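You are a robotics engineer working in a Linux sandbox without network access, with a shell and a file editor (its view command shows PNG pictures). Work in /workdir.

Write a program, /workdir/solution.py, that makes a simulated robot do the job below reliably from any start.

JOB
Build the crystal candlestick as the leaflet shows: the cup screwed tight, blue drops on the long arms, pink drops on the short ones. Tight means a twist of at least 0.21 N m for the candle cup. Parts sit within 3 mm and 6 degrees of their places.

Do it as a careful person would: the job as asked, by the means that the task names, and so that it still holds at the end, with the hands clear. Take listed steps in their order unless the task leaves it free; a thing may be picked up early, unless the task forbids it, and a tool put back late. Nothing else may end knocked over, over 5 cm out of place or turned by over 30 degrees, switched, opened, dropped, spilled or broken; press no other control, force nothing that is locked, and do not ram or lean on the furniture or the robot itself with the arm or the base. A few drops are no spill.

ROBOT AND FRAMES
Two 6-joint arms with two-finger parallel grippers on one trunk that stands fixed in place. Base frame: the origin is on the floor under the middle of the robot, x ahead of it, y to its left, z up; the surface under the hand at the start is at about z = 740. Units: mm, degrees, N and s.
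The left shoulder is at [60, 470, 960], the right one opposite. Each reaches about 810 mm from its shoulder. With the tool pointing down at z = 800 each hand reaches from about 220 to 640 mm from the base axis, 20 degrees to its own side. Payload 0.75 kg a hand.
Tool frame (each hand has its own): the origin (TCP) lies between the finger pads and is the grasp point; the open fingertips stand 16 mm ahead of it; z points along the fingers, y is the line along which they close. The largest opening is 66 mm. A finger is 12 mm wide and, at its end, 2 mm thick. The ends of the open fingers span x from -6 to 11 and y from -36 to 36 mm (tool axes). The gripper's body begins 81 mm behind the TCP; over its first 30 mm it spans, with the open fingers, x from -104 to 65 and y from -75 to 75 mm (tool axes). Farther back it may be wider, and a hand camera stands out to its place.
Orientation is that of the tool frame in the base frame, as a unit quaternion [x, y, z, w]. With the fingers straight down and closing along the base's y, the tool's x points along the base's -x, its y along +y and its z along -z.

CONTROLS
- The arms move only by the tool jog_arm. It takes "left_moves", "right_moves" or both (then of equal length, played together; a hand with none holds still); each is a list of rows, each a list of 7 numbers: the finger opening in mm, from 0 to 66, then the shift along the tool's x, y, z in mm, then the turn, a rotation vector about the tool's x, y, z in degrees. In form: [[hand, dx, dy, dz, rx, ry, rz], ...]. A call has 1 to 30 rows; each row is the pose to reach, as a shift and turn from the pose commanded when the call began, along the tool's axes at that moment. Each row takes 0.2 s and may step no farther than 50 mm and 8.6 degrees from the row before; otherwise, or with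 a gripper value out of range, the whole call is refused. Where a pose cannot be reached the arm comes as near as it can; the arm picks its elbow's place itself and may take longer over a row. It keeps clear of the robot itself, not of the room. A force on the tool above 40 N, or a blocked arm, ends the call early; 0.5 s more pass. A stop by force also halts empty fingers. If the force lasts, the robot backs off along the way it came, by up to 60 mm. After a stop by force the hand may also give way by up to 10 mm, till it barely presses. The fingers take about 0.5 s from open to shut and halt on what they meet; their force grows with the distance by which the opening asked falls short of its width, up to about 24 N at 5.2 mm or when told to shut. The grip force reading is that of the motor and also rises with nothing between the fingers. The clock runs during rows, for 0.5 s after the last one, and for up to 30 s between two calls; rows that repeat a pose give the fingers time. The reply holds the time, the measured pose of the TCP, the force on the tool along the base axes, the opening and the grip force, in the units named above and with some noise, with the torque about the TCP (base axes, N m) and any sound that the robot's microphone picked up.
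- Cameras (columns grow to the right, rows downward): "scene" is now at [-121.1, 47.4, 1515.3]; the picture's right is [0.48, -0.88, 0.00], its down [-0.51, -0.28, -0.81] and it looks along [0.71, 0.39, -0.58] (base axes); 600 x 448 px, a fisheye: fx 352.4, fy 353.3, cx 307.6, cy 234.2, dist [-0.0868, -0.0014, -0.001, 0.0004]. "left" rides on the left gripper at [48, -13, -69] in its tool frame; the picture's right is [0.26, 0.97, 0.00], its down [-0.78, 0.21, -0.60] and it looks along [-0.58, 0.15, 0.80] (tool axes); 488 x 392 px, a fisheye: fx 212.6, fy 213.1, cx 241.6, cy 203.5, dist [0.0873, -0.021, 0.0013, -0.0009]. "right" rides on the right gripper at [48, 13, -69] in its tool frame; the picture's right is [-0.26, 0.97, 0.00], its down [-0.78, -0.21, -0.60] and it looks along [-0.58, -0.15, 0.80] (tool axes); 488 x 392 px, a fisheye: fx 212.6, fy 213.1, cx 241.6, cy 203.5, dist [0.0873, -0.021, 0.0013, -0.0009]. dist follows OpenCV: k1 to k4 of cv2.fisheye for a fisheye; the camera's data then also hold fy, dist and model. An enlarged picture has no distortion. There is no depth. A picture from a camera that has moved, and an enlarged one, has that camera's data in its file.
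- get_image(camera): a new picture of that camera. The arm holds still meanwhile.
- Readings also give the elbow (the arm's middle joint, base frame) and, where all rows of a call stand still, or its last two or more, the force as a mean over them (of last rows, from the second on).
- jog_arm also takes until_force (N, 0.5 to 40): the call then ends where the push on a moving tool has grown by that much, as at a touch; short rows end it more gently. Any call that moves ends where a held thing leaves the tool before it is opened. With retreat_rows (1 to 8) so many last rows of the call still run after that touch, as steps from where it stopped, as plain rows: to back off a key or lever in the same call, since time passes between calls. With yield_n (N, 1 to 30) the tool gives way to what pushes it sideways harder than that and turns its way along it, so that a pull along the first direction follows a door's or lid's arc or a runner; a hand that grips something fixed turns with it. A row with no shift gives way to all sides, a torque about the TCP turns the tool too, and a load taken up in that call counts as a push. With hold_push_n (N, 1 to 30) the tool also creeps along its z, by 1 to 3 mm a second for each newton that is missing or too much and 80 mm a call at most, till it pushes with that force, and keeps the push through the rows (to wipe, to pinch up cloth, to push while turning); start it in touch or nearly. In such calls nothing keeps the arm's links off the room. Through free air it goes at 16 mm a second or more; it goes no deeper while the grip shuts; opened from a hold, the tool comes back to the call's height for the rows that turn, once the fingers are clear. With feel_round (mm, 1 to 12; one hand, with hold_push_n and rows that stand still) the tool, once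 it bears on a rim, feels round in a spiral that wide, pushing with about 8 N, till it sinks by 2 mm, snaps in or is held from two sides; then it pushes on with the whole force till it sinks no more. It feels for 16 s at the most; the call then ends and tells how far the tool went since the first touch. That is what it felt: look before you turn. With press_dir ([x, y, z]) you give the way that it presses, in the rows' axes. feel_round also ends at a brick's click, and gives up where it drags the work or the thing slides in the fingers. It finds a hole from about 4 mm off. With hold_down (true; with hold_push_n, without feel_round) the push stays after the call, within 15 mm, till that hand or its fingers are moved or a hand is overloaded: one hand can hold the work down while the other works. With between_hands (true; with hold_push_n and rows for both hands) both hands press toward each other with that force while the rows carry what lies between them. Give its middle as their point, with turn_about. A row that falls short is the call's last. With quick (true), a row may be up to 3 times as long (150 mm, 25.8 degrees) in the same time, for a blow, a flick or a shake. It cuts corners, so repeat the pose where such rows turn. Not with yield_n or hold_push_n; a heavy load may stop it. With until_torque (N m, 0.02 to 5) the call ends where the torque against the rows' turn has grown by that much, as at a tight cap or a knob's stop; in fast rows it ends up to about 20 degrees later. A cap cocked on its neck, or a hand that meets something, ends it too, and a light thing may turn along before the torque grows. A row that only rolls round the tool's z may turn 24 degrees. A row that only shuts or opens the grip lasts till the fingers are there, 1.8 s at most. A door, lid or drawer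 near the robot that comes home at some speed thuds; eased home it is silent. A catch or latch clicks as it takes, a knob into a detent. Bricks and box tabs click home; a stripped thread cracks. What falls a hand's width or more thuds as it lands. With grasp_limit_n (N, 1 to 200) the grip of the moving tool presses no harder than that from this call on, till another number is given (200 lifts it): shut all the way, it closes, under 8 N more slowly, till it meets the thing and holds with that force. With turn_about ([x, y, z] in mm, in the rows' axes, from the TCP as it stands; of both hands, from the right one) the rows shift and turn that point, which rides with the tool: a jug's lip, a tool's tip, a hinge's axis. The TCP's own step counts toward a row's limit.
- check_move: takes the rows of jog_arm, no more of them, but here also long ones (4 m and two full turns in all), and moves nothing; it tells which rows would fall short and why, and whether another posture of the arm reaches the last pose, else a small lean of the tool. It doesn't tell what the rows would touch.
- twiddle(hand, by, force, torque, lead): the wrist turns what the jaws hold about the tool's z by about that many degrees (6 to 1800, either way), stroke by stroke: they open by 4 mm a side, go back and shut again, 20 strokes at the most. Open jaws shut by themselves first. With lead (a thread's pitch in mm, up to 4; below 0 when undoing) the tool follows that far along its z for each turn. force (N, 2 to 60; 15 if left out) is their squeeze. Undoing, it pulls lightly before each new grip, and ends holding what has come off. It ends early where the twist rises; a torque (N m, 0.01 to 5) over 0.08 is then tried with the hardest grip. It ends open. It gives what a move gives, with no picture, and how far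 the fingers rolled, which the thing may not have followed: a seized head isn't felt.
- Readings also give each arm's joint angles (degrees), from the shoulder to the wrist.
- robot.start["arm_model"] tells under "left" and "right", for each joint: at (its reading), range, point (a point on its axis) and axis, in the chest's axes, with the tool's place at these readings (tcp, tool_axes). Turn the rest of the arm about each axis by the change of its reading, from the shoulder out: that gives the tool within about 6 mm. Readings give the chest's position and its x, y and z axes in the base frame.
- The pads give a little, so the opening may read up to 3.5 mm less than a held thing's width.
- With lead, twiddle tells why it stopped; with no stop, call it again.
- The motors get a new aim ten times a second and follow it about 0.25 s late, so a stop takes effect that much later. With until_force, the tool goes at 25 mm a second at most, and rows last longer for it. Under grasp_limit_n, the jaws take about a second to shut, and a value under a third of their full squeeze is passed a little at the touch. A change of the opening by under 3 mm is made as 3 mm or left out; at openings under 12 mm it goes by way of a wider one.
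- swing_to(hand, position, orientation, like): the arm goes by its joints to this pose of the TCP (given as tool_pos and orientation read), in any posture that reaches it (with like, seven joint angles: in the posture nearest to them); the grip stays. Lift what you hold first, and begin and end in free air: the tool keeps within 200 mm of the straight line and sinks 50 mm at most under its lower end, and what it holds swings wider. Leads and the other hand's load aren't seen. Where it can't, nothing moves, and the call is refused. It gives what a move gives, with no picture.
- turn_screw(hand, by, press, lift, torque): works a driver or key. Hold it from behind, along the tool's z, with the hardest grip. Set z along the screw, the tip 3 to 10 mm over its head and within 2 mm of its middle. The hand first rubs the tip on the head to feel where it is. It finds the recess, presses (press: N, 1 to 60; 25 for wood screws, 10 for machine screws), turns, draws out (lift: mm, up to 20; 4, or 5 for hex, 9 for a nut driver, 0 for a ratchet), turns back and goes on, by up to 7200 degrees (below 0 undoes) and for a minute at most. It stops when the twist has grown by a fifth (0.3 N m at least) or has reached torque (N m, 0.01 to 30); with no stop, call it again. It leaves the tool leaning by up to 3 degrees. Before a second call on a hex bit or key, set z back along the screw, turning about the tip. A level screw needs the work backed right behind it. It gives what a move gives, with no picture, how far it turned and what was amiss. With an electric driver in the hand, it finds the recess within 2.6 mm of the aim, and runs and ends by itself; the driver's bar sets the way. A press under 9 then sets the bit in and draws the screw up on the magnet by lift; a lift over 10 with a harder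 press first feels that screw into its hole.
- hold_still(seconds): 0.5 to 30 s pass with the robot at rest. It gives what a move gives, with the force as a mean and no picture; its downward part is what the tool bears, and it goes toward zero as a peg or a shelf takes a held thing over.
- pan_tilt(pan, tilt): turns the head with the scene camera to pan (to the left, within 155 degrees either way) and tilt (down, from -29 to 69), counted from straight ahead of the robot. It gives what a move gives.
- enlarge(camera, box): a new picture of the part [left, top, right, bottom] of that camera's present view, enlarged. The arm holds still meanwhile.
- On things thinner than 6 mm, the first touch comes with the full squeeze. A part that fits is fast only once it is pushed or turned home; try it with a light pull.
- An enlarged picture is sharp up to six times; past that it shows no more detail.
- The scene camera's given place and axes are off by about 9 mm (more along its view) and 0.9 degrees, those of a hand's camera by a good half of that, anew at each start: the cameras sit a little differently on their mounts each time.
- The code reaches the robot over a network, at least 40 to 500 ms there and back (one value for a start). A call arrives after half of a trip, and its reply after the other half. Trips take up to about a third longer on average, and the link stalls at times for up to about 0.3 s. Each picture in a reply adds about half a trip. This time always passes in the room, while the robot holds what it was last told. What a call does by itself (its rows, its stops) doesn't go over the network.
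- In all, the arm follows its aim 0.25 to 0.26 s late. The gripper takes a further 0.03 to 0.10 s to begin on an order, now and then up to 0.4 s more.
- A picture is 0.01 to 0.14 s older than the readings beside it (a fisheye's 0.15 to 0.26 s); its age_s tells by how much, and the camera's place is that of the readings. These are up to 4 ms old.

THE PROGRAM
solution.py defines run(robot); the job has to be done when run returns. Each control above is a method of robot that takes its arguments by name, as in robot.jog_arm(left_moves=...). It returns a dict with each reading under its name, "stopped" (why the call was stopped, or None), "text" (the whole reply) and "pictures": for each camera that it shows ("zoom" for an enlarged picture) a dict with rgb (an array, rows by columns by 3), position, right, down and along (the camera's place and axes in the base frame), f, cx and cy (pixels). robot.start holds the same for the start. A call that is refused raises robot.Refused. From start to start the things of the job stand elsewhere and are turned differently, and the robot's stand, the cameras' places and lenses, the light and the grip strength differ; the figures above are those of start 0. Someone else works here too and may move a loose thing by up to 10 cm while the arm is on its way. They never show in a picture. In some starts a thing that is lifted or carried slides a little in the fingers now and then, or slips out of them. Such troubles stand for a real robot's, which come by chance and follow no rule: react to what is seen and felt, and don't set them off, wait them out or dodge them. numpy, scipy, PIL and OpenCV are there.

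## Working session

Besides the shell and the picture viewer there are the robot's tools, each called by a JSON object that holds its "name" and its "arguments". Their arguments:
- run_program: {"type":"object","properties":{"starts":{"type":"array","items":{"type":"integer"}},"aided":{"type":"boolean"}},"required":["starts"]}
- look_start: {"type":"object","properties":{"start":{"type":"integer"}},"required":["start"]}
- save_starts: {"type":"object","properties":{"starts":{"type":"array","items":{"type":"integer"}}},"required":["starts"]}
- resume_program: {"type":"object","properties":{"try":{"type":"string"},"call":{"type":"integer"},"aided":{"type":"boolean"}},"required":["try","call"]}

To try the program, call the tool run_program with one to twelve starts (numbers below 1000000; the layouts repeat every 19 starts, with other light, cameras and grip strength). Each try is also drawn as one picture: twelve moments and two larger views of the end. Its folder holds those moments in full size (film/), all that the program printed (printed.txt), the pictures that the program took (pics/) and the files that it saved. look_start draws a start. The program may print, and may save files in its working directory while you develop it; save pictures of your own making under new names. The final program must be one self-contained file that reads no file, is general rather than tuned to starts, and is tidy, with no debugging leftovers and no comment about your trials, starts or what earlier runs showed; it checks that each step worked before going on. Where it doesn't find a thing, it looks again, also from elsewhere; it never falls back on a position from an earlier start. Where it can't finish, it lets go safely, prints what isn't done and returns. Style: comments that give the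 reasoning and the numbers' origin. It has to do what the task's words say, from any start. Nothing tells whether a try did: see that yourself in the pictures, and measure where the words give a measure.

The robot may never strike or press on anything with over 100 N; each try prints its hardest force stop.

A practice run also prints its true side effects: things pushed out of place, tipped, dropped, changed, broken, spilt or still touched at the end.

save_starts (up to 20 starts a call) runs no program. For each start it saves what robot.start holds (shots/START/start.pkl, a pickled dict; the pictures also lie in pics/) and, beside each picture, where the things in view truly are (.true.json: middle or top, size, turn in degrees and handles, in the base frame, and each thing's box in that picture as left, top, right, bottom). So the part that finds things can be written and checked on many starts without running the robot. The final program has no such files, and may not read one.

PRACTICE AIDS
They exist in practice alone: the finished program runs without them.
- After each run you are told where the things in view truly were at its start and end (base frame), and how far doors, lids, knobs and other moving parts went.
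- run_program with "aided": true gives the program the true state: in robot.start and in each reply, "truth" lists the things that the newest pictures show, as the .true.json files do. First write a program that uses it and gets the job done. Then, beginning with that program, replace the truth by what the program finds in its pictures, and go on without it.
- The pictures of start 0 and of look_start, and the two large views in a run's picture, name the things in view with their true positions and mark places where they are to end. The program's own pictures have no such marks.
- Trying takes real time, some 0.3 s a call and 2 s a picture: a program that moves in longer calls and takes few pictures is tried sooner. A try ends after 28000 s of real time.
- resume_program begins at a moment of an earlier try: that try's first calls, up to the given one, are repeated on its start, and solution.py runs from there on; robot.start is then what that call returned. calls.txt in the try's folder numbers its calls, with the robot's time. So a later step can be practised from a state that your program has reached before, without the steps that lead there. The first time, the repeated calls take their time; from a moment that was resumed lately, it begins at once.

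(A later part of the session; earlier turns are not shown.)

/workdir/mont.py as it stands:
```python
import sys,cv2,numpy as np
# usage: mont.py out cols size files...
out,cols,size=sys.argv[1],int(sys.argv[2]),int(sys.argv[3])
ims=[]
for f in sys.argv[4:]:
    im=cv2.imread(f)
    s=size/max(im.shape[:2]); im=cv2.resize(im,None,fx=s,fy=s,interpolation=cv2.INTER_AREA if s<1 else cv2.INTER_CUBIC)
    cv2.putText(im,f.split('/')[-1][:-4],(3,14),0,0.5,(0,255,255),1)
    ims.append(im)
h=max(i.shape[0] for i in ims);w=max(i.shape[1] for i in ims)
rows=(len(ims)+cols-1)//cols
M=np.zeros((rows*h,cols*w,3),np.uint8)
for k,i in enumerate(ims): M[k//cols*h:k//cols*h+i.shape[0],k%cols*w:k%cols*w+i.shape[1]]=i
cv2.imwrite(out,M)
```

View /tmp/m.png

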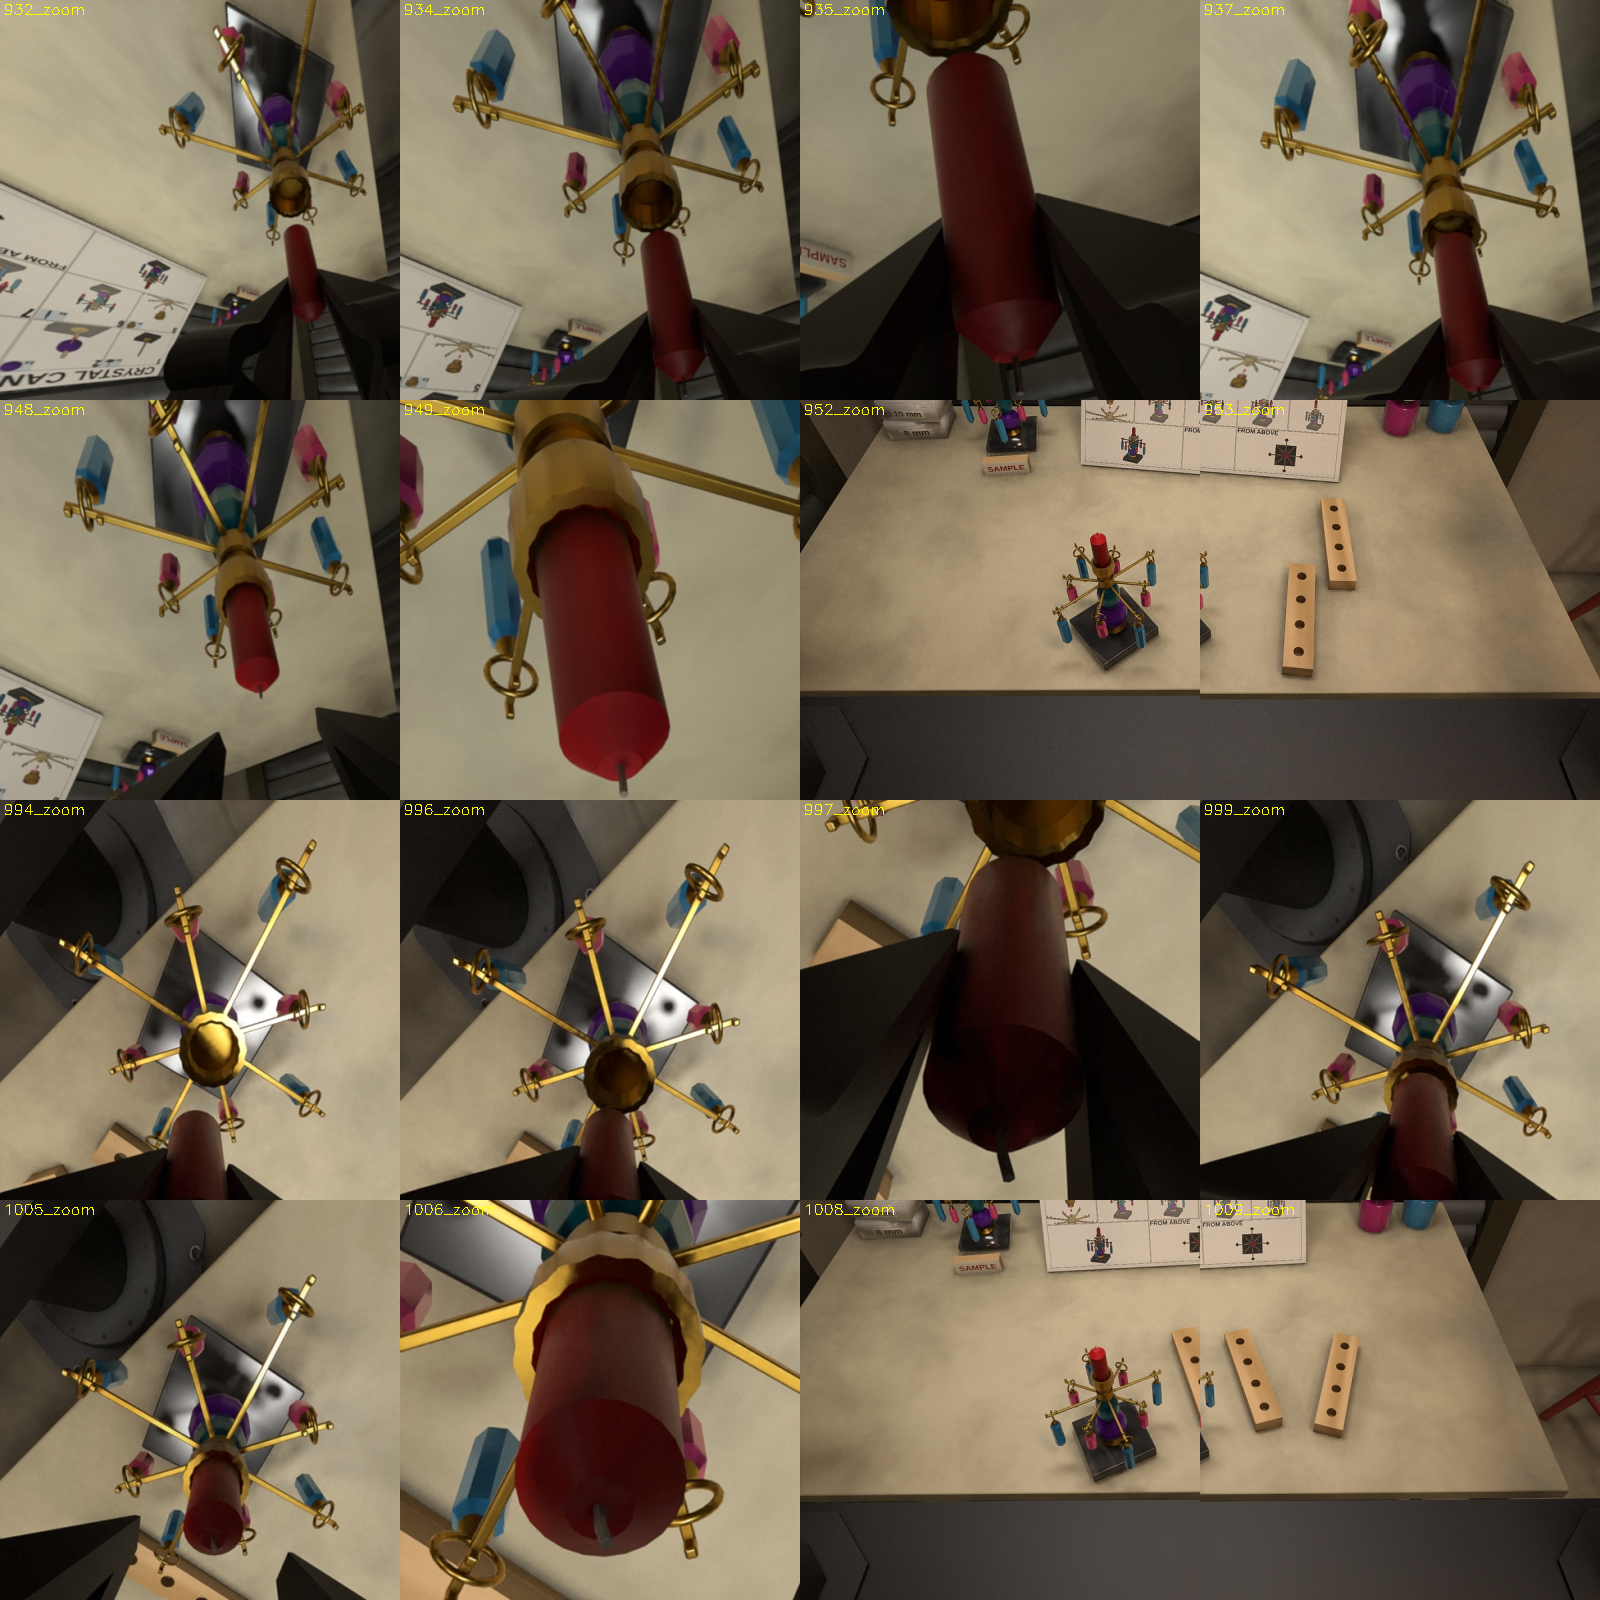

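```bash
cd /workdir && head -5 runs/056_start118/calls.txt | cut -c1-300; ls runs/056_start118/film runs/056_start114/film; grep -n -i -E "left the|slip|thud|stopped" runs/056_start118/calls.txt | head; grep -n -i -E "left the|slip|thud|stopped" runs/056_start114/calls.txt | head; cat rep.py | head -30
```

```text
1 1.4 s pan_tilt
2 1.6 s get_image
3 3.6 s swing_to
4 5.1 s swing_to
5 5.3 s enlarge
runs/056_start114/film:
00_0s.png
01_60s.png
02_120s.png
03_199s.png
04_313s.png
05_482s.png
06_733s.png
07_906s.png
08_1116s.png
09_1385s.png
10_1705s.png
11_2068s.png

runs/056_start118/film:
00_0s.png
01_48s.png
02_98s.png
03_147s.png
04_222s.png
05_345s.png
06_479s.png
07_750s.png
08_880s.png
09_1034s.png
10_1272s.png
11_1452s.png
import sys,glob,re,collections
for d in sorted(glob.glob('/workdir/runs/%s*'%sys.argv[1]),key=lambda d:(d[:17],int(d.split('start')[-1]))):
    L=open(d+'/log.txt').read().splitlines(); o=[d[14:]]
    o.append('tight '+' '.join('%.2f'%float(l.split()[1]) for l in L if 'tightened' in l))
    o.append('strokes %d'%sum('stroke' in l for l in L))
    o.append('turns '+' '.join('%s'%l.split('by')[1].strip()[:-2] for l in L if 'turn by' in l))
    q=[float(l.split('off by')[1]) for l in L if 'quarters' in l]; o.append('off '+' '.join('%d'%x for x in q if abs(x)>8)+' (%d)'%len(q))
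    o.append('seat %d'%sum('released' in l for l in L)); o.append('aims %d'%sum('MARK over' in l for l in L))
    f=[l.split() for l in L if 'final' in l and 'r-L' in l]
    if f: o.append('dev '+' '.join('%.1f'%(float(x[4])+8) for x in f)+' tilt<=%d yaw<=%d'%(max(int(x[12].split('/')[0]) for x in f),max(abs(float(x[10])) for x in f)))
    r=collections.Counter(re.match(r'\s*fit#\d+ \w+ (.*?) n\d',l).group(1) for l in L if 'REJECTED' in l and 'crown' not in l and 'scene' not in l)
    o.append('rej '+str(dict(r)))
    print(' | '.join(o))
    for l in L:
        if 'SETBACK' in l or 'NOT THR' in l or ('STOP' in l and 'until_torque' not in l) or 'search' in l: print('    ',l[:int(sys.argv[2]) if len(sys.argv)>2 else 150])
```

View /workdir/runs/056_start118/film.png

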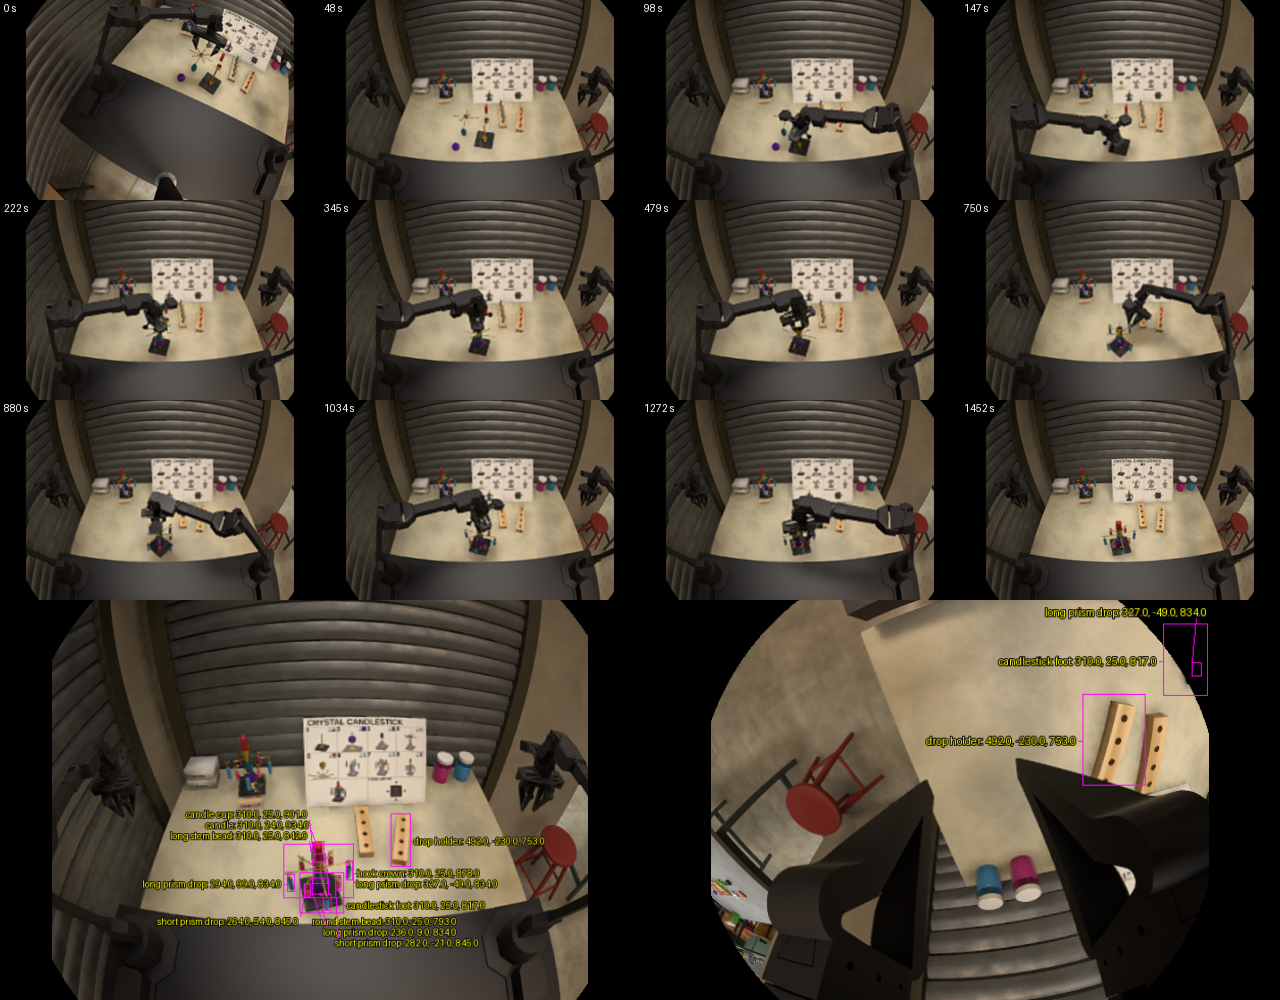

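View /workdir/runs/056_start114/film.png

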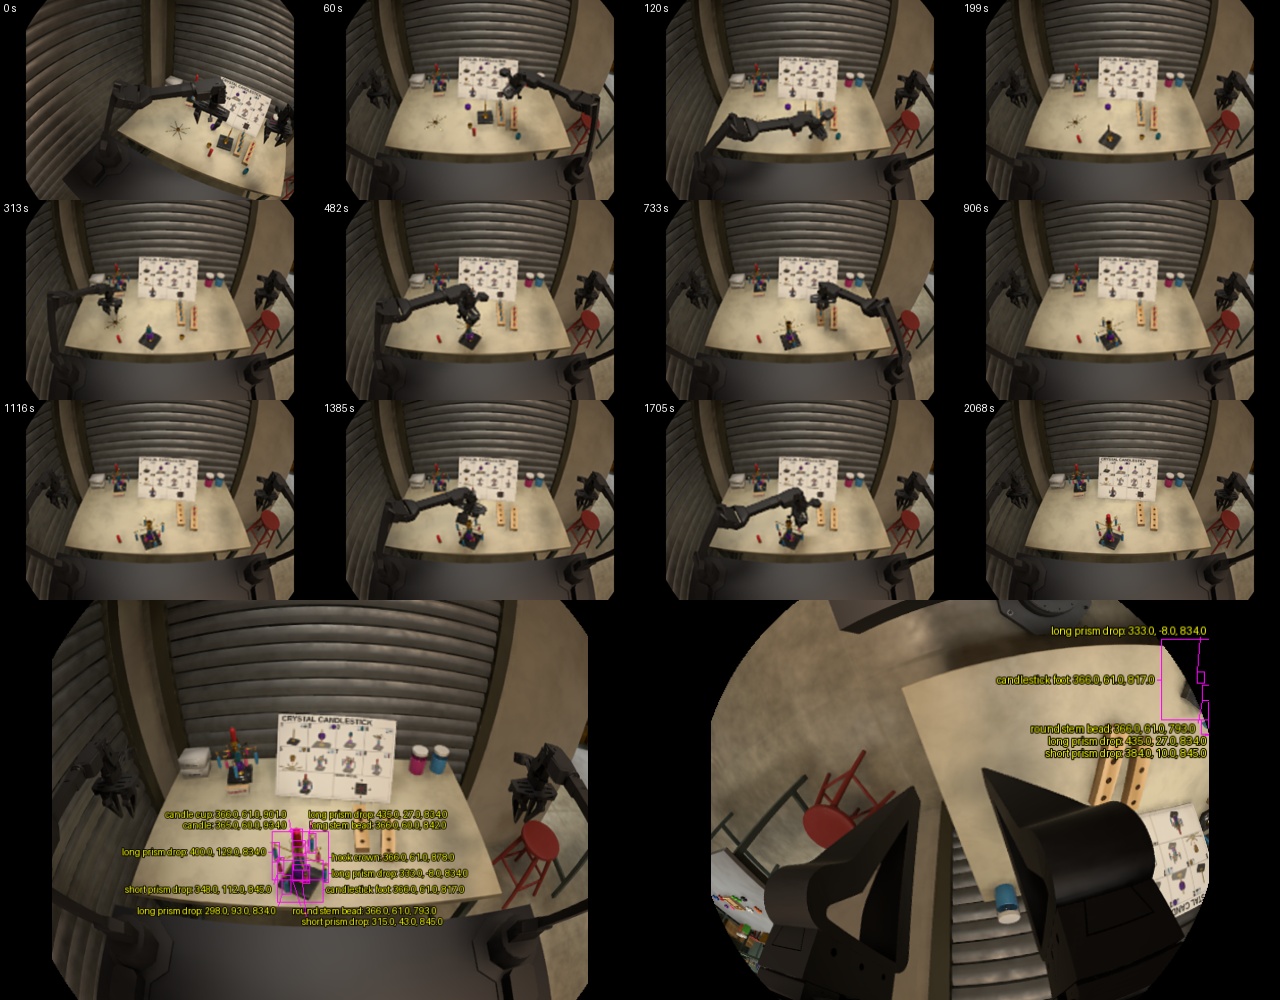

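```bash
cd /workdir && awk '$2>835 && $2<960' runs/056_start118/calls.txt | awk '{printf "%s:%d:%s ", $1,$2,substr($4,1,4)}'; echo; ls runs/056_start118/pics | head -20 | tr '\n' ' '; cat runs/056_start118/pics/$(ls runs/056_start118/pics | grep json | sort -n | sed -n 300p)
```

```text
470:835:jog_ 471:838:jog_ 472:838:enla 473:838:enla 474:841:jog_ 475:841:enla 476:841:enla 477:848:jog_ 478:848:enla 479:850:jog_ 480:850:enla 481:852:jog_ 482:852:enla 483:854:jog_ 484:856:jog_ 485:863:jog_ 486:870:jog_ 487:870:enla 488:870:enla 489:872:jog_ 490:873:enla 491:873:enla 492:874:jog_ 493:876:jog_ 494:877:enla 495:877:enla 496:880:jog_ 497:882:jog_ 498:883:jog_ 499:883:enla 500:884:enla 501:886:jog_ 502:886:enla 503:886:enla 504:889:jog_ 505:889:enla 506:889:enla 507:892:jog_ 508:894:jog_ 509:895:jog_ 510:896:enla 511:896:enla 512:898:jog_ 513:898:enla 514:899:enla 515:901:jog_ 516:901:enla 517:902:enla 518:904:jog_ 519:906:jog_ 520:908:jog_ 521:909:jog_ 522:911:jog_ 523:917:jog_ 524:923:jog_ 525:923:enla 526:924:enla 527:929:jog_ 528:929:enla 529:933:jog_ 530:933:enla 531:935:jog_ 532:937:jog_ 533:938:jog_ 534:940:jog_ 535:942:jog_ 536:942:enla 537:946:jog_ 538:947:enla 539:947:enla 540:951:jog_ 541:951:enla 542:955:jog_ 543:955:enla 544:958:jog_ 545:958:enla 
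000_left.json 000_left.png 000_right.json 000_right.png 000_scene.json 000_scene.png 002_scene.json 002_scene.png 005_zoom.json 005_zoom.png 006_zoom.json 006_zoom.png 010_left.json 010_left.png 011_zoom.json 011_zoom.png 012_zoom.json 012_zoom.png 013_zoom.json 013_zoom.png {"position": [179.2, 19.8, 983.2], "right": [0.0175, 0.9993, -0.0331], "down": [0.7648, 0.008, 0.6442], "along": [0.644, -0.0366, -0.7641], "f": 983.5, "cx": 179.3, "cy": 498.5, "age_s": 0.19}
```

```bash
cd /workdir && python3 - <<'E'
import glob,os,json
calls=[l.split() for l in open('runs/056_start118/calls.txt')]
en=[c for c in calls if c[3]=='enlarge']
z=sorted(glob.glob('runs/056_start118/pics/*_zoom.png'),key=lambda f:int(os.path.basename(f).split('_')[0]))
print(len(en),len(z))
sel=[f for c,f in zip(en,z) if 868<float(c[1])<925]
print(' '.join(sel))
open('/tmp/sel','w').write(' '.join(sel))
E
python3 mont.py /tmp/m.png 6 300 $(cat /tmp/sel)
```

```text
375 375
runs/056_start118/pics/536_zoom.png runs/056_start118/pics/537_zoom.png runs/056_start118/pics/539_zoom.png runs/056_start118/pics/540_zoom.png runs/056_start118/pics/543_zoom.png runs/056_start118/pics/544_zoom.png runs/056_start118/pics/549_zoom.png runs/056_start118/pics/550_zoom.png runs/056_start118/pics/552_zoom.png runs/056_start118/pics/553_zoom.png runs/056_start118/pics/555_zoom.png runs/056_start118/pics/556_zoom.png runs/056_start118/pics/560_zoom.png runs/056_start118/pics/561_zoom.png runs/056_start118/pics/563_zoom.png runs/056_start118/pics/564_zoom.png runs/056_start118/pics/566_zoom.png runs/056_start118/pics/567_zoom.png runs/056_start118/pics/575_zoom.png runs/056_start118/pics/576_zoom.png
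```

View /tmp/m.png

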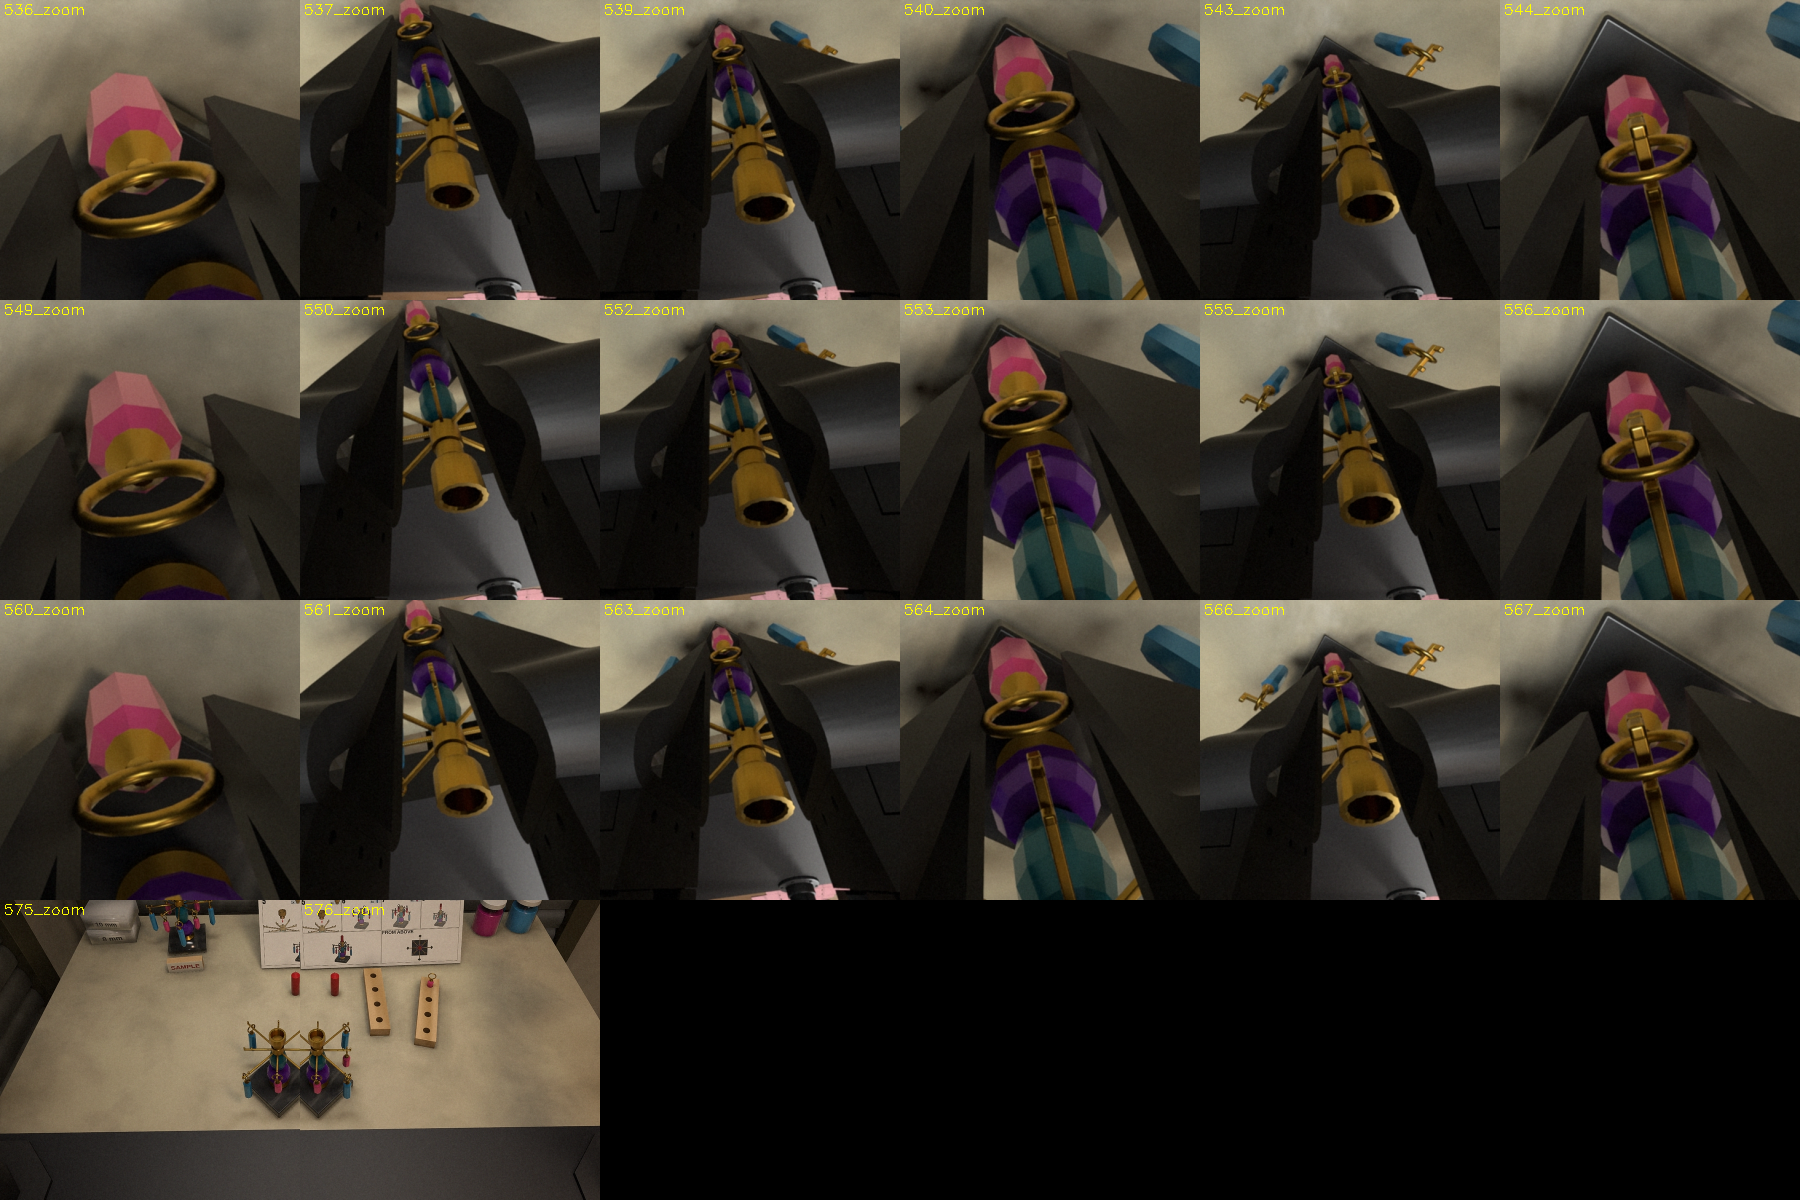

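```bash
cd /workdir; grep -c "   before" runs/04*/log.txt runs/05*/log.txt 2>/dev/null | awk -F: '{s+=$2} END{print s" threadings"}'; grep -B4 "NOT THREADED" runs/04*/log.txt runs/05*/log.txt | cut -c1-220 | tail -40; grep -n "def fit" -A75 src/d_world.py
```

```text
130 threadings
runs/054_start68/log.txt-      settled 0 [ 0.7 -0.6 -0.2 -0.4 -0.3 -0.1]
runs/054_start68/log.txt-   width 18.8
runs/054_start68/log.txt-      settled 3 [ 0.2  0.4  1.   0.2 -0.2 -0.7]
runs/054_start68/log.txt-   before TRUE r-L 10.0 off -0.7 ringz 3.0 yaw 0 tilt 0/0
runs/054_start68/log.txt:   NOT THREADED [ 9.5 -3.2 11. ] TRUE r-L 1.8 off -5.1 ringz 7.0 yaw 0 tilt 1/0
--
runs/055_start65/log.txt-      settled 1 [ 0.9 -0.3  0.8 -0.1 -0.3  0. ]
runs/055_start65/log.txt-   width 18.8
runs/055_start65/log.txt-      settled 0 [-0.3  0.4  0.7  0.1  0.  -0.3]
runs/055_start65/log.txt-   before TRUE r-L 8.7 off -0.2 ringz 3.0 yaw -1 tilt 0/0
runs/055_start65/log.txt:   NOT THREADED [ 9.3 -3.1 12.6] TRUE r-L 1.3 off -4.2 ringz 8.0 yaw 0 tilt 1/0
274:    def fit(self, picture, thing, least=0.5):
275-        """Corrects everything by the thing's outline and returns the fit's merit, up to 1; or
276-        changes nothing and returns 0 if less than that share of the outline is found.
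277-
278-        This is an iterated Kalman update. What the picture tells is the twist of the thing against
279-        the camera; a little of it is put down to the picture alone (extra).
280-        """
281-        errors, camera = self.errors, picture.camera
282-        before, extra = errors.x.copy(), np.zeros(6)
283-        pivot = np.zeros(3) if thing.kind == 'fingers' else HULLS[thing.kind].centre
284-        found = 0.0
285-        for stage in ('search', 'settle', 3, 2.5):
286-            outline = self.outline(picture, thing, pivot, extra)
287-            if len(outline) < 20:
288-                found = 0.0
289-                break
290-            eye, centre = camera.eye, carry(thing.pose, pivot)
291-            rates = np.linalg.solve(lever(centre, eye[:3, :3]), thing.rates() - camera.eye_rates())
292-            ray = np.r_[carry(inverse(eye), centre), 0, 0, 0]
293-            pixel = ray[2] / picture.focal / RADIUS.get(thing.kind, 20)
294-            size_doubt = np.hypot(SIZE_DOUBT.get(thing.kind, 0.003), pixel)
295-            own_doubt = (np.diag(spread(0.05 + 0.0003 * ray[2], 0.15) ** 2)
296-                         + np.outer(ray, ray) * size_doubt ** 2)
297-            doubt = rates @ errors.cov @ rates.T + own_doubt
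298-            now = rates @ (errors.x - before) + extra
299-            if stage == 'search':
300-                twist = outline.search(doubt, self.random)
301-            elif stage == 'settle':
302-                twist = outline.settle(now, doubt, self.random)
303-            else:
304-                offset, contrast = outline.edges(stage)
305-                miss = offset
306-                for _ in range(5):
307-                    # Neighbouring points err alike, so a whole outline counts as 40 at most.
308-                    weight = (np.clip(contrast / 0.15, 0, 1) ** 2 * min(1, 40 / len(outline))
309-                              / (outline.blur * (1 + (miss / 2.5 / outline.blur) ** 2)) ** 2)
310-                    told = outline.across.T * weight @ outline.across
311-                    twist = np.linalg.solve(np.linalg.inv(doubt) + told,
312-                                            outline.across.T @ (weight * offset) + told @ now)
313-                    miss = offset - outline.across @ (twist - now)
314-                found = np.average((abs(miss) < 2 * outline.blur) & (contrast > 0.04),
315-                                   weights=1 / outline.blur)
316-            pull = np.linalg.solve(doubt, twist)
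317-            errors.x, extra = before + errors.cov @ rates.T @ pull, own_doubt @ pull
318-        share = outline.colour_share() if found else 0.0
319-        # Deep shade takes the colour away; a clear outline makes up for that. A twist of over six
320-        # standard deviations is some other thing's.
321-        good = found >= least and share >= min(0.5, 1.1 - found) and pull @ twist < 40
322-        DBG.fit(picture, thing, outline, found, good, locals())  #D
323-        if not good:
324-            errors.x = before
325-            return 0.0
326-        gain = errors.cov @ rates.T
327-        errors.cov = errors.cov - gain @ np.linalg.solve(np.eye(6) + told @ doubt, told) @ gain.T
328-        errors.cov = (errors.cov + errors.cov.T) / 2
329-        return found * share
330-
331-    def best_fit(self, picture, thing, poses, doubt, least=0.5, moved=None, handicap=None):
332-        """Tries the thing, or the one to be moved with it, in each pose: (merit, best found)."""
333-        errors, moved, best = self.errors, moved or thing, (0.0, None)
334-        saved = errors.x.copy(), errors.cov.copy(), moved.base
335-        for pose in poses:
336-            moved.put(pose, doubt, moved.parent)
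337-            merit = self.fit(picture, thing, least) - (handicap(moved.own) if handicap else 0)
338-            if merit > best[0]:
339-                best = merit, moved.own
340-            errors.x, errors.cov, moved.base = saved[0].copy(), saved[1].copy(), saved[2]
341-        return best
342-
343-    def colour_share(self, picture, thing):
344-        """How well the picture bears out that the thing is there; a half if it would be hidden."""
345-        outline = self.outline(picture, thing, np.zeros(3), np.zeros(6))
346-        return outline.colour_share() if len(outline) >= 12 else 0.5
347-
348-
```

```bash
cd /workdir && sed -n 1,200p src/z_dbg.py | cut -c1-260; python3 build.py; tail -5 solution.py | cut -c1-200
```

```text
class DBG:  #D
    ims=[]; quiet=False; save=False; n=0; tag=''  #D
    log=None  #D
    @classmethod  #D
    def out(c,*a,**k):  #D
        if c.save and not c.log: c.log=open('log.txt','w')  #D
        print(*a,file=c.log,flush=True)  #D
    @classmethod  #D
    def say(c,*a):  #D
        c.out(*[np.round(x,1) if isinstance(x,(np.ndarray,float)) and not (isinstance(x,float) and abs(x)<1) else x for x in a],flush=True)  #D
    @classmethod  #D
    def fit(c,pic,thing,o,found,good,L):  #D
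        if 'miss' not in L or len(o)<20:  #D
            if not c.quiet: c.out('   fit',pic.camera.name,thing.kind,'too few',len(o))  #D
            return  #D
        if c.quiet==2 or (pic.camera.name=='scene' and c.save and L['doubt'][0,0]>100): return  #D
        c.n+=1  #D
        if c.save: import pickle; h=pic.camera; c.fits.append(dict(n=c.n,pic=c.pics,kind=thing.kind,cam=h.name,eye=h.eye,pose=thing.pose,white=h.white,held=bool(thing.hand),tool=getattr(h,'tool',None),w=getattr(h,'opening',0),truth=c.truth)); c.n%5 or pickle.d
        if not c.quiet: c.out('   fit#%d %s %s n%d found %.2f col %.2f mah %.1f %s'%(c.n,pic.camera.name,thing.kind,len(o),found,o.colour_share(),L['pull']@L['twist'],'' if good else 'REJECTED'),(L['twist']/[1,1,1,DEG,DEG,DEG]).round(1),c.true(thing) if good a
        im=np.ascontiguousarray((np.clip(pic.rgb[...,::-1]*.8,0,1)**.8*255).astype(np.uint8))  #D
        for p,e,k,b in zip(o.pixels,L['miss'],L['contrast'],o.blur): cv2.circle(im,tuple(np.round(p*8).astype(int)),7,(0,255,0) if abs(e)<2*b and k>.04 else (0,0,255),-1,cv2.LINE_AA,3)  #D
        cv2.putText(im,'%d %s %.2f %s'%(c.n,thing.kind,found,'' if good else 'NO'),(4,40),0,.8,(255,0,255),2)  #D
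        if c.save: cv2.imwrite('f%03d.jpg'%c.n,im)  #D
        else: c.ims.append(im)  #D
    moves=[]; fits=[]; pics=0  #D
    @classmethod  #D
    def error(c,why):  #D
        import traceback  #D
        if not isinstance(why,Setback): c.out('SETBACK EXCEPTION',traceback.format_exc())  #D
    @classmethod  #D
    def move(c,h,before,n,o):  #D
        import pickle  #D
        c.moves.append(dict(side=h.name,before=before,q=h.q,aim=h.aim,wanted=h.wanted,way=h.way.copy(),n=n,o=o,payload=h.payload,F=h.reply[h.name+'_contact_force'],T=h.reply[h.name+'_ft_torque'],clock=h.reply['clock'],w=h.opening))  #D
        if h.reply['stopped']: c.out('      call',o,'STOP:',h.reply['stopped'],'F',h.reply[h.name+'_contact_force'],'T',h.reply[h.name+'_ft_torque'],[(k,v) for k,v in h.reply.items() if k[:4] not in('left','righ','text','trut','pict','cloc','stop','ches','head
        if c.save and len(c.moves)%10==0: pickle.dump(c.moves,open('moves.pkl','wb'))  #D
    truth=None  #D
    KIND={'candlestick foot':'foot','round stem bead':'round bead','long stem bead':'long bead','hook crown':'crown','candle':'candle','long prism drop':'blue','short prism drop':'pink','candle cup':'cup','drop holder':'holder'}  #D
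    @classmethod  #D
    def final(c,job):  #D
        import pickle; c.step('END'); pickle.dump(c.fits,open('fits.pkl','wb')); pickle.dump(c.moves,open('moves.pkl','wb'))  #D
        if c.truth: [c.say('   final',t.kind,c.rel(job,t)) for t in job.world.things if t.built_in]  #D
    @classmethod  #D
    def start(c,robot):  #D
        import time  #D
        c.save=True; np.set_printoptions(suppress=True,linewidth=200,precision=2); c.calls=c.clock=0  #D
        class R:  #D
            def __getattr__(s,n):  #D
                f=getattr(robot,n)  #D
                if n in('start','Refused'): return f  #D
                def g(**k):  #D
                    r=f(**k); c.calls+=1; c.pics+=n=='enlarge'; c.truth=r.get('truth') or c.truth; c.clock=r.get('clock',getattr(c,'clock',0)); return r  #D
                return g  #D
        c.raw=R(); return c.raw  #D
    @classmethod  #D
    def step(c,*a):  #D
        c.say('== call %d t %.0f'%(c.calls,c.clock),*a)  #D
    @classmethod  #D
    def mark(c,job,name,number=None):  #D
        import pickle  #D
        c.step('MARK',name,number); G=globals()  #D
        class P(pickle.Pickler):  #D
            def persistent_id(s,o): return 'robot' if o is job.robot else 'NOWHERE' if o is NOWHERE else o.__name__ if isinstance(o,type) and G.get(o.__name__) is o else None  #D
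        for h in job.hands: h.reply={k:v for k,v in h.reply.items() if k not in('pictures','arm_model')}  #D
        for h in job.hands+[job.head]: h.lens=dict(h.lens,rgb=np.zeros(h.lens['rgb'].shape[:2]+(0,),np.uint8))  #D
        P(open('ck%d.pkl'%c.calls,'wb')).dump((job,number,c.calls))  #D
    @classmethod  #D
    def load(c,robot,data):  #D
        import pickle,io,zlib,base64  #D
        G=globals()  #D
        class U(pickle.Unpickler):  #D
            def persistent_load(s,n): return robot if n=='robot' else G[n]  #D
        job,number,c.calls=U(io.BytesIO(zlib.decompress(base64.b64decode(data)))).load(); c.clock=0  #D
        return job,number  #D
    @classmethod  #D
    def rel(c,job,t):  #D
        if not c.truth: return ''  #D
        c.raw.get_image(camera='scene'); m=[u for u in c.truth if c.KIND.get(u['name'])==t.kind]; f=[u for u in c.truth if c.KIND.get(u['name'])=='foot']  #D
        if not m or not f: return 'TRUE unseen'  #D
        u=min(m,key=lambda u:np.linalg.norm(u['centre']-carry(t.pose,[0,0,u['size'][2]/2]))); f=f[0]; d=np.array(u['centre'])-f['centre']; z=u['centre'][2]-740  #D
        if t.kind in DROP_HEIGHT: d=np.array(u['centre'])-np.mean([v['centre'] for v in c.truth if c.KIND.get(v['name']) in('crown','cup')] or [f['centre']],0)  #D
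        if t.kind in DROP_HEIGHT: return 'TRUE r-L %.1f off %.1f ringz %.1f yaw %.0f tilt %s/%s'%(np.hypot(*d[:2])-ARM_LENGTH[t.kind],wrapped(heading(d)-f['yaw']*DEG,45*DEG)*np.hypot(*d[:2]),z+u['size'][2]/2-140,wrapped(u['yaw']-f['yaw'],45),u['tilt'],f['tilt'
        return 'TRUE %s z %.1f yaw %.0f tilt %s/%s foot %s %.0f'%(d[:2],z-u['size'][2]/2,wrapped(u['yaw']-f['yaw'],360),u['tilt'],f['tilt'],f['centre'][:2],f['yaw'])  #D
    @classmethod  #D
    def true(c,t):  #D
        m=[u for u in c.truth or [] if c.KIND.get(u['name'])==('holder' if 'holder' in t.kind else t.kind)]  #D
        if not m: return ''  #D
        p=carry(t.pose,[0,0,m[0]['size'][2]/2]); u=min(m,key=lambda u:np.linalg.norm(u['centre']-p))  #D
        return ' err %s yaw %.0f tilt %.0f/%s'%((p-u['centre']).round(1),wrapped(t.yaw/DEG-u['yaw'],90),lean_of(t.pose)/DEG,u['tilt'])  #D
    def true(c,t):  #D
        m=[u for u in c.truth or [] if c.KIND.get(u['name'])==('holder' if 'holder' in t.kind else t.kind)]  #D
        if not m: return ''  #D
        p=carry(t.pose,[0,0,m[0]['size'][2]/2]); u=min(m,key=lambda u:np.linalg.norm(u['centre']-p))  #D
        return ' err %s yaw %.0f tilt %.0f/%s'%((p-u['centre']).round(1),wrapped(t.yaw/DEG-u['yaw'],90),lean_of(t.pose)/DEG,u['tilt'])  #D
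```

{"name": "run_program", "arguments": {"starts": [118,114,99], "aided": true}}

```text
start 118: the program ran to its end; ended at 1304 s after 850 calls; force stops 0; side effects: none; picture: runs/057_start118/film.png
truly, at the start (base frame, mm): candlestick foot middle [350.0, 0.0, 817.0], turned 79.0 degrees; round stem bead middle [298.0, 157.0, 761.0], turned -14.0 degrees; long stem bead middle [390.0, 118.0, 768.0], turned 117.0 degrees; hook crown middle [526.0, 115.0, 748.0], turned -96.0 degrees; candle middle [560.0, -15.0, 775.0], turned 91.0 degrees; long prism drop middle [460.0, -112.0, 789.0], turned 1.0 degrees; long prism drop middle [506.0, -111.0, 789.0], turned 1.0 degrees; long prism drop middle [552.0, -110.0, 789.0], turned 1.0 degrees; long prism drop middle [598.0, -110.0, 789.0], turned 1.0 degrees; short prism drop middle [427.0, -213.0, 778.0], turned -13.0 degrees; short prism drop middle [472.0, -223.0, 778.0], turned -13.0 degrees; short prism drop middle [516.0, -234.0, 778.0], turned -13.0 degrees; short prism drop middle [561.0, -245.0, 778.0], turned -13.0 degrees; candle cup middle [482.0, -14.0, 755.0], turned 64.0 degrees; drop holder middle [494.0, -229.0, 753.0], turned -103.0 degrees; drop holder middle [529.0, -111.0, 753.0], turned -89.0 degrees
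truly, at the end (base frame, mm): candlestick foot middle [314.0, 26.0, 817.0], turned 103.0 degrees; round stem bead middle [314.0, 26.0, 793.0], turned 74.0 degrees; long stem bead middle [315.0, 26.0, 842.0], turned 133.0 degrees; hook crown middle [315.0, 26.0, 878.0], turned -77.0 degrees; candle middle [314.0, 26.0, 934.0], turned 103.0 degrees; long prism drop middle [332.0, -48.0, 834.0], turned 103.0 degrees; long prism drop middle [389.0, 42.0, 834.0], turned 13.0 degrees; long prism drop middle [298.0, 100.0, 834.0], turned -78.0 degrees; long prism drop middle [241.0, 9.0, 834.0], turned 12.0 degrees; short prism drop middle [269.0, 54.0, 845.0], turned -33.0 degrees; short prism drop middle [343.0, 71.0, 845.0], turned -123.0 degrees; short prism drop middle [286.0, -20.0, 845.0], turned 57.0 degrees; short prism drop middle [360.0, -3.0, 845.0], turned 148.0 degrees; candle cup middle [314.0, 26.0, 901.0], turned 110.0 degrees; drop holder middle [494.0, -229.0, 753.0], turned -104.0 degrees
The candlestick is built; the cup took 0.32 N m.

start 114: the program ran to its end; ended at 1882 s after 1152 calls; force stops 0; side effects: none; picture: runs/057_start114/film.png
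truly, at the start (base frame, mm): candlestick foot middle [538.0, -27.0, 817.0], turned 3.0 degrees; round stem bead middle [622.0, 87.0, 761.0], turned 54.0 degrees; long stem bead middle [372.0, -216.0, 768.0], turned 149.0 degrees; hook crown middle [496.0, 295.0, 748.0], turned 131.0 degrees; candle middle [405.0, 39.0, 775.0], turned 180.0 degrees; long prism drop middle [497.0, -128.0, 789.0], turned -1.0 degrees; long prism drop middle [543.0, -128.0, 789.0], turned -1.0 degrees; long prism drop middle [589.0, -129.0, 789.0], turned -1.0 degrees; long prism drop middle [635.0, -130.0, 789.0], turned -1.0 degrees; short prism drop middle [458.0, -205.0, 778.0], turned -9.0 degrees; short prism drop middle [504.0, -212.0, 778.0], turned -9.0 degrees; short prism drop middle [549.0, -219.0, 778.0], turned -9.0 degrees; short prism drop middle [595.0, -226.0, 778.0], turned -9.0 degrees; candle cup middle [462.0, 65.0, 755.0], turned -160.0 degrees; drop holder middle [527.0, -215.0, 753.0], turned -99.0 degrees; drop holder middle [566.0, -129.0, 753.0], turned -91.0 degrees
truly, at the end (base frame, mm): candlestick foot middle [363.0, 54.0, 817.0], turned -27.0 degrees; round stem bead middle [363.0, 54.0, 793.0], turned -6.0 degrees; long stem bead middle [363.0, 53.0, 842.0], turned 36.0 degrees; hook crown middle [363.0, 54.0, 878.0], turned -28.0 degrees; candle middle [363.0, 53.0, 934.0], turned 154.0 degrees; long prism drop middle [297.0, 88.0, 834.0], turned -27.0 degrees; long prism drop middle [329.0, -13.0, 834.0], turned 62.0 degrees; long prism drop middle [431.0, 19.0, 834.0], turned 152.0 degrees; long prism drop middle [398.0, 121.0, 834.0], turned -117.0 degrees; short prism drop middle [414.0, 70.0, 845.0], turned -162.0 degrees; short prism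 drop middle [346.0, 104.0, 845.0], turned -72.0 degrees; short prism drop middle [311.0, 37.0, 845.0], turned 18.0 degrees; short prism drop middle [380.0, 3.0, 845.0], turned 107.0 degrees; candle cup middle [363.0, 54.0, 901.0], turned 160.0 degrees
The candlestick is built; the cup took 0.29 N m.

start 99: the program ran to its end; ended at 1468 s after 925 calls; force stops 0; side effects: none; picture: runs/057_start99/film.png
truly, at the start (base frame, mm): candlestick foot middle [350.0, 0.0, 817.0], turned 79.0 degrees; round stem bead middle [298.0, 157.0, 761.0], turned -14.0 degrees; long stem bead middle [390.0, 118.0, 768.0], turned 117.0 degrees; hook crown middle [526.0, 115.0, 748.0], turned -96.0 degrees; candle middle [560.0, -15.0, 775.0], turned 91.0 degrees; long prism drop middle [460.0, -112.0, 789.0], turned 1.0 degrees; long prism drop middle [506.0, -111.0, 789.0], turned 1.0 degrees; long prism drop middle [552.0, -110.0, 789.0], turned 1.0 degrees; short prism drop middle [427.0, -213.0, 778.0], turned -13.0 degrees; short prism drop middle [472.0, -223.0, 778.0], turned -13.0 degrees; short prism drop middle [516.0, -234.0, 778.0], turned -13.0 degrees; short prism drop middle [561.0, -245.0, 778.0], turned -13.0 degrees; candle cup middle [482.0, -14.0, 755.0], turned 64.0 degrees; drop holder middle [494.0, -229.0, 753.0], turned -103.0 degrees; drop holder middle [529.0, -111.0, 753.0], turned -89.0 degrees; sample sign middle [650.0, 268.0, 757.0], turned -84.0 degrees
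truly, at the end (base frame, mm): candlestick foot middle [304.0, 29.0, 817.0], turned 116.0 degrees; round stem bead middle [304.0, 28.0, 793.0], turned 87.0 degrees; long stem bead middle [304.0, 29.0, 842.0], turned 148.0 degrees; hook crown middle [303.0, 28.0, 878.0], turned -65.0 degrees; candle middle [304.0, 29.0, 934.0], turned 108.0 degrees; long prism drop middle [336.0, -40.0, 834.0], turned 115.0 degrees; long prism drop middle [372.0, 61.0, 834.0], turned -155.0 degrees; long prism drop middle [271.0, 98.0, 834.0], turned -65.0 degrees; long prism drop middle [237.0, -4.0, 834.0], turned 26.0 degrees; short prism drop middle [253.0, 46.0, 845.0], turned -20.0 degrees; short prism drop middle [322.0, 79.0, 845.0], turned -109.0 degrees; short prism drop middle [286.0, -22.0, 845.0], turned 70.0 degrees; short prism drop middle [354.0, 11.0, 845.0], turned 160.0 degrees; candle cup middle [304.0, 29.0, 901.0], turned 120.0 degrees; drop holder middle [494.0, -230.0, 753.0], turned -103.0 degrees
The candlestick is built; the cup took 0.30 N m.
```

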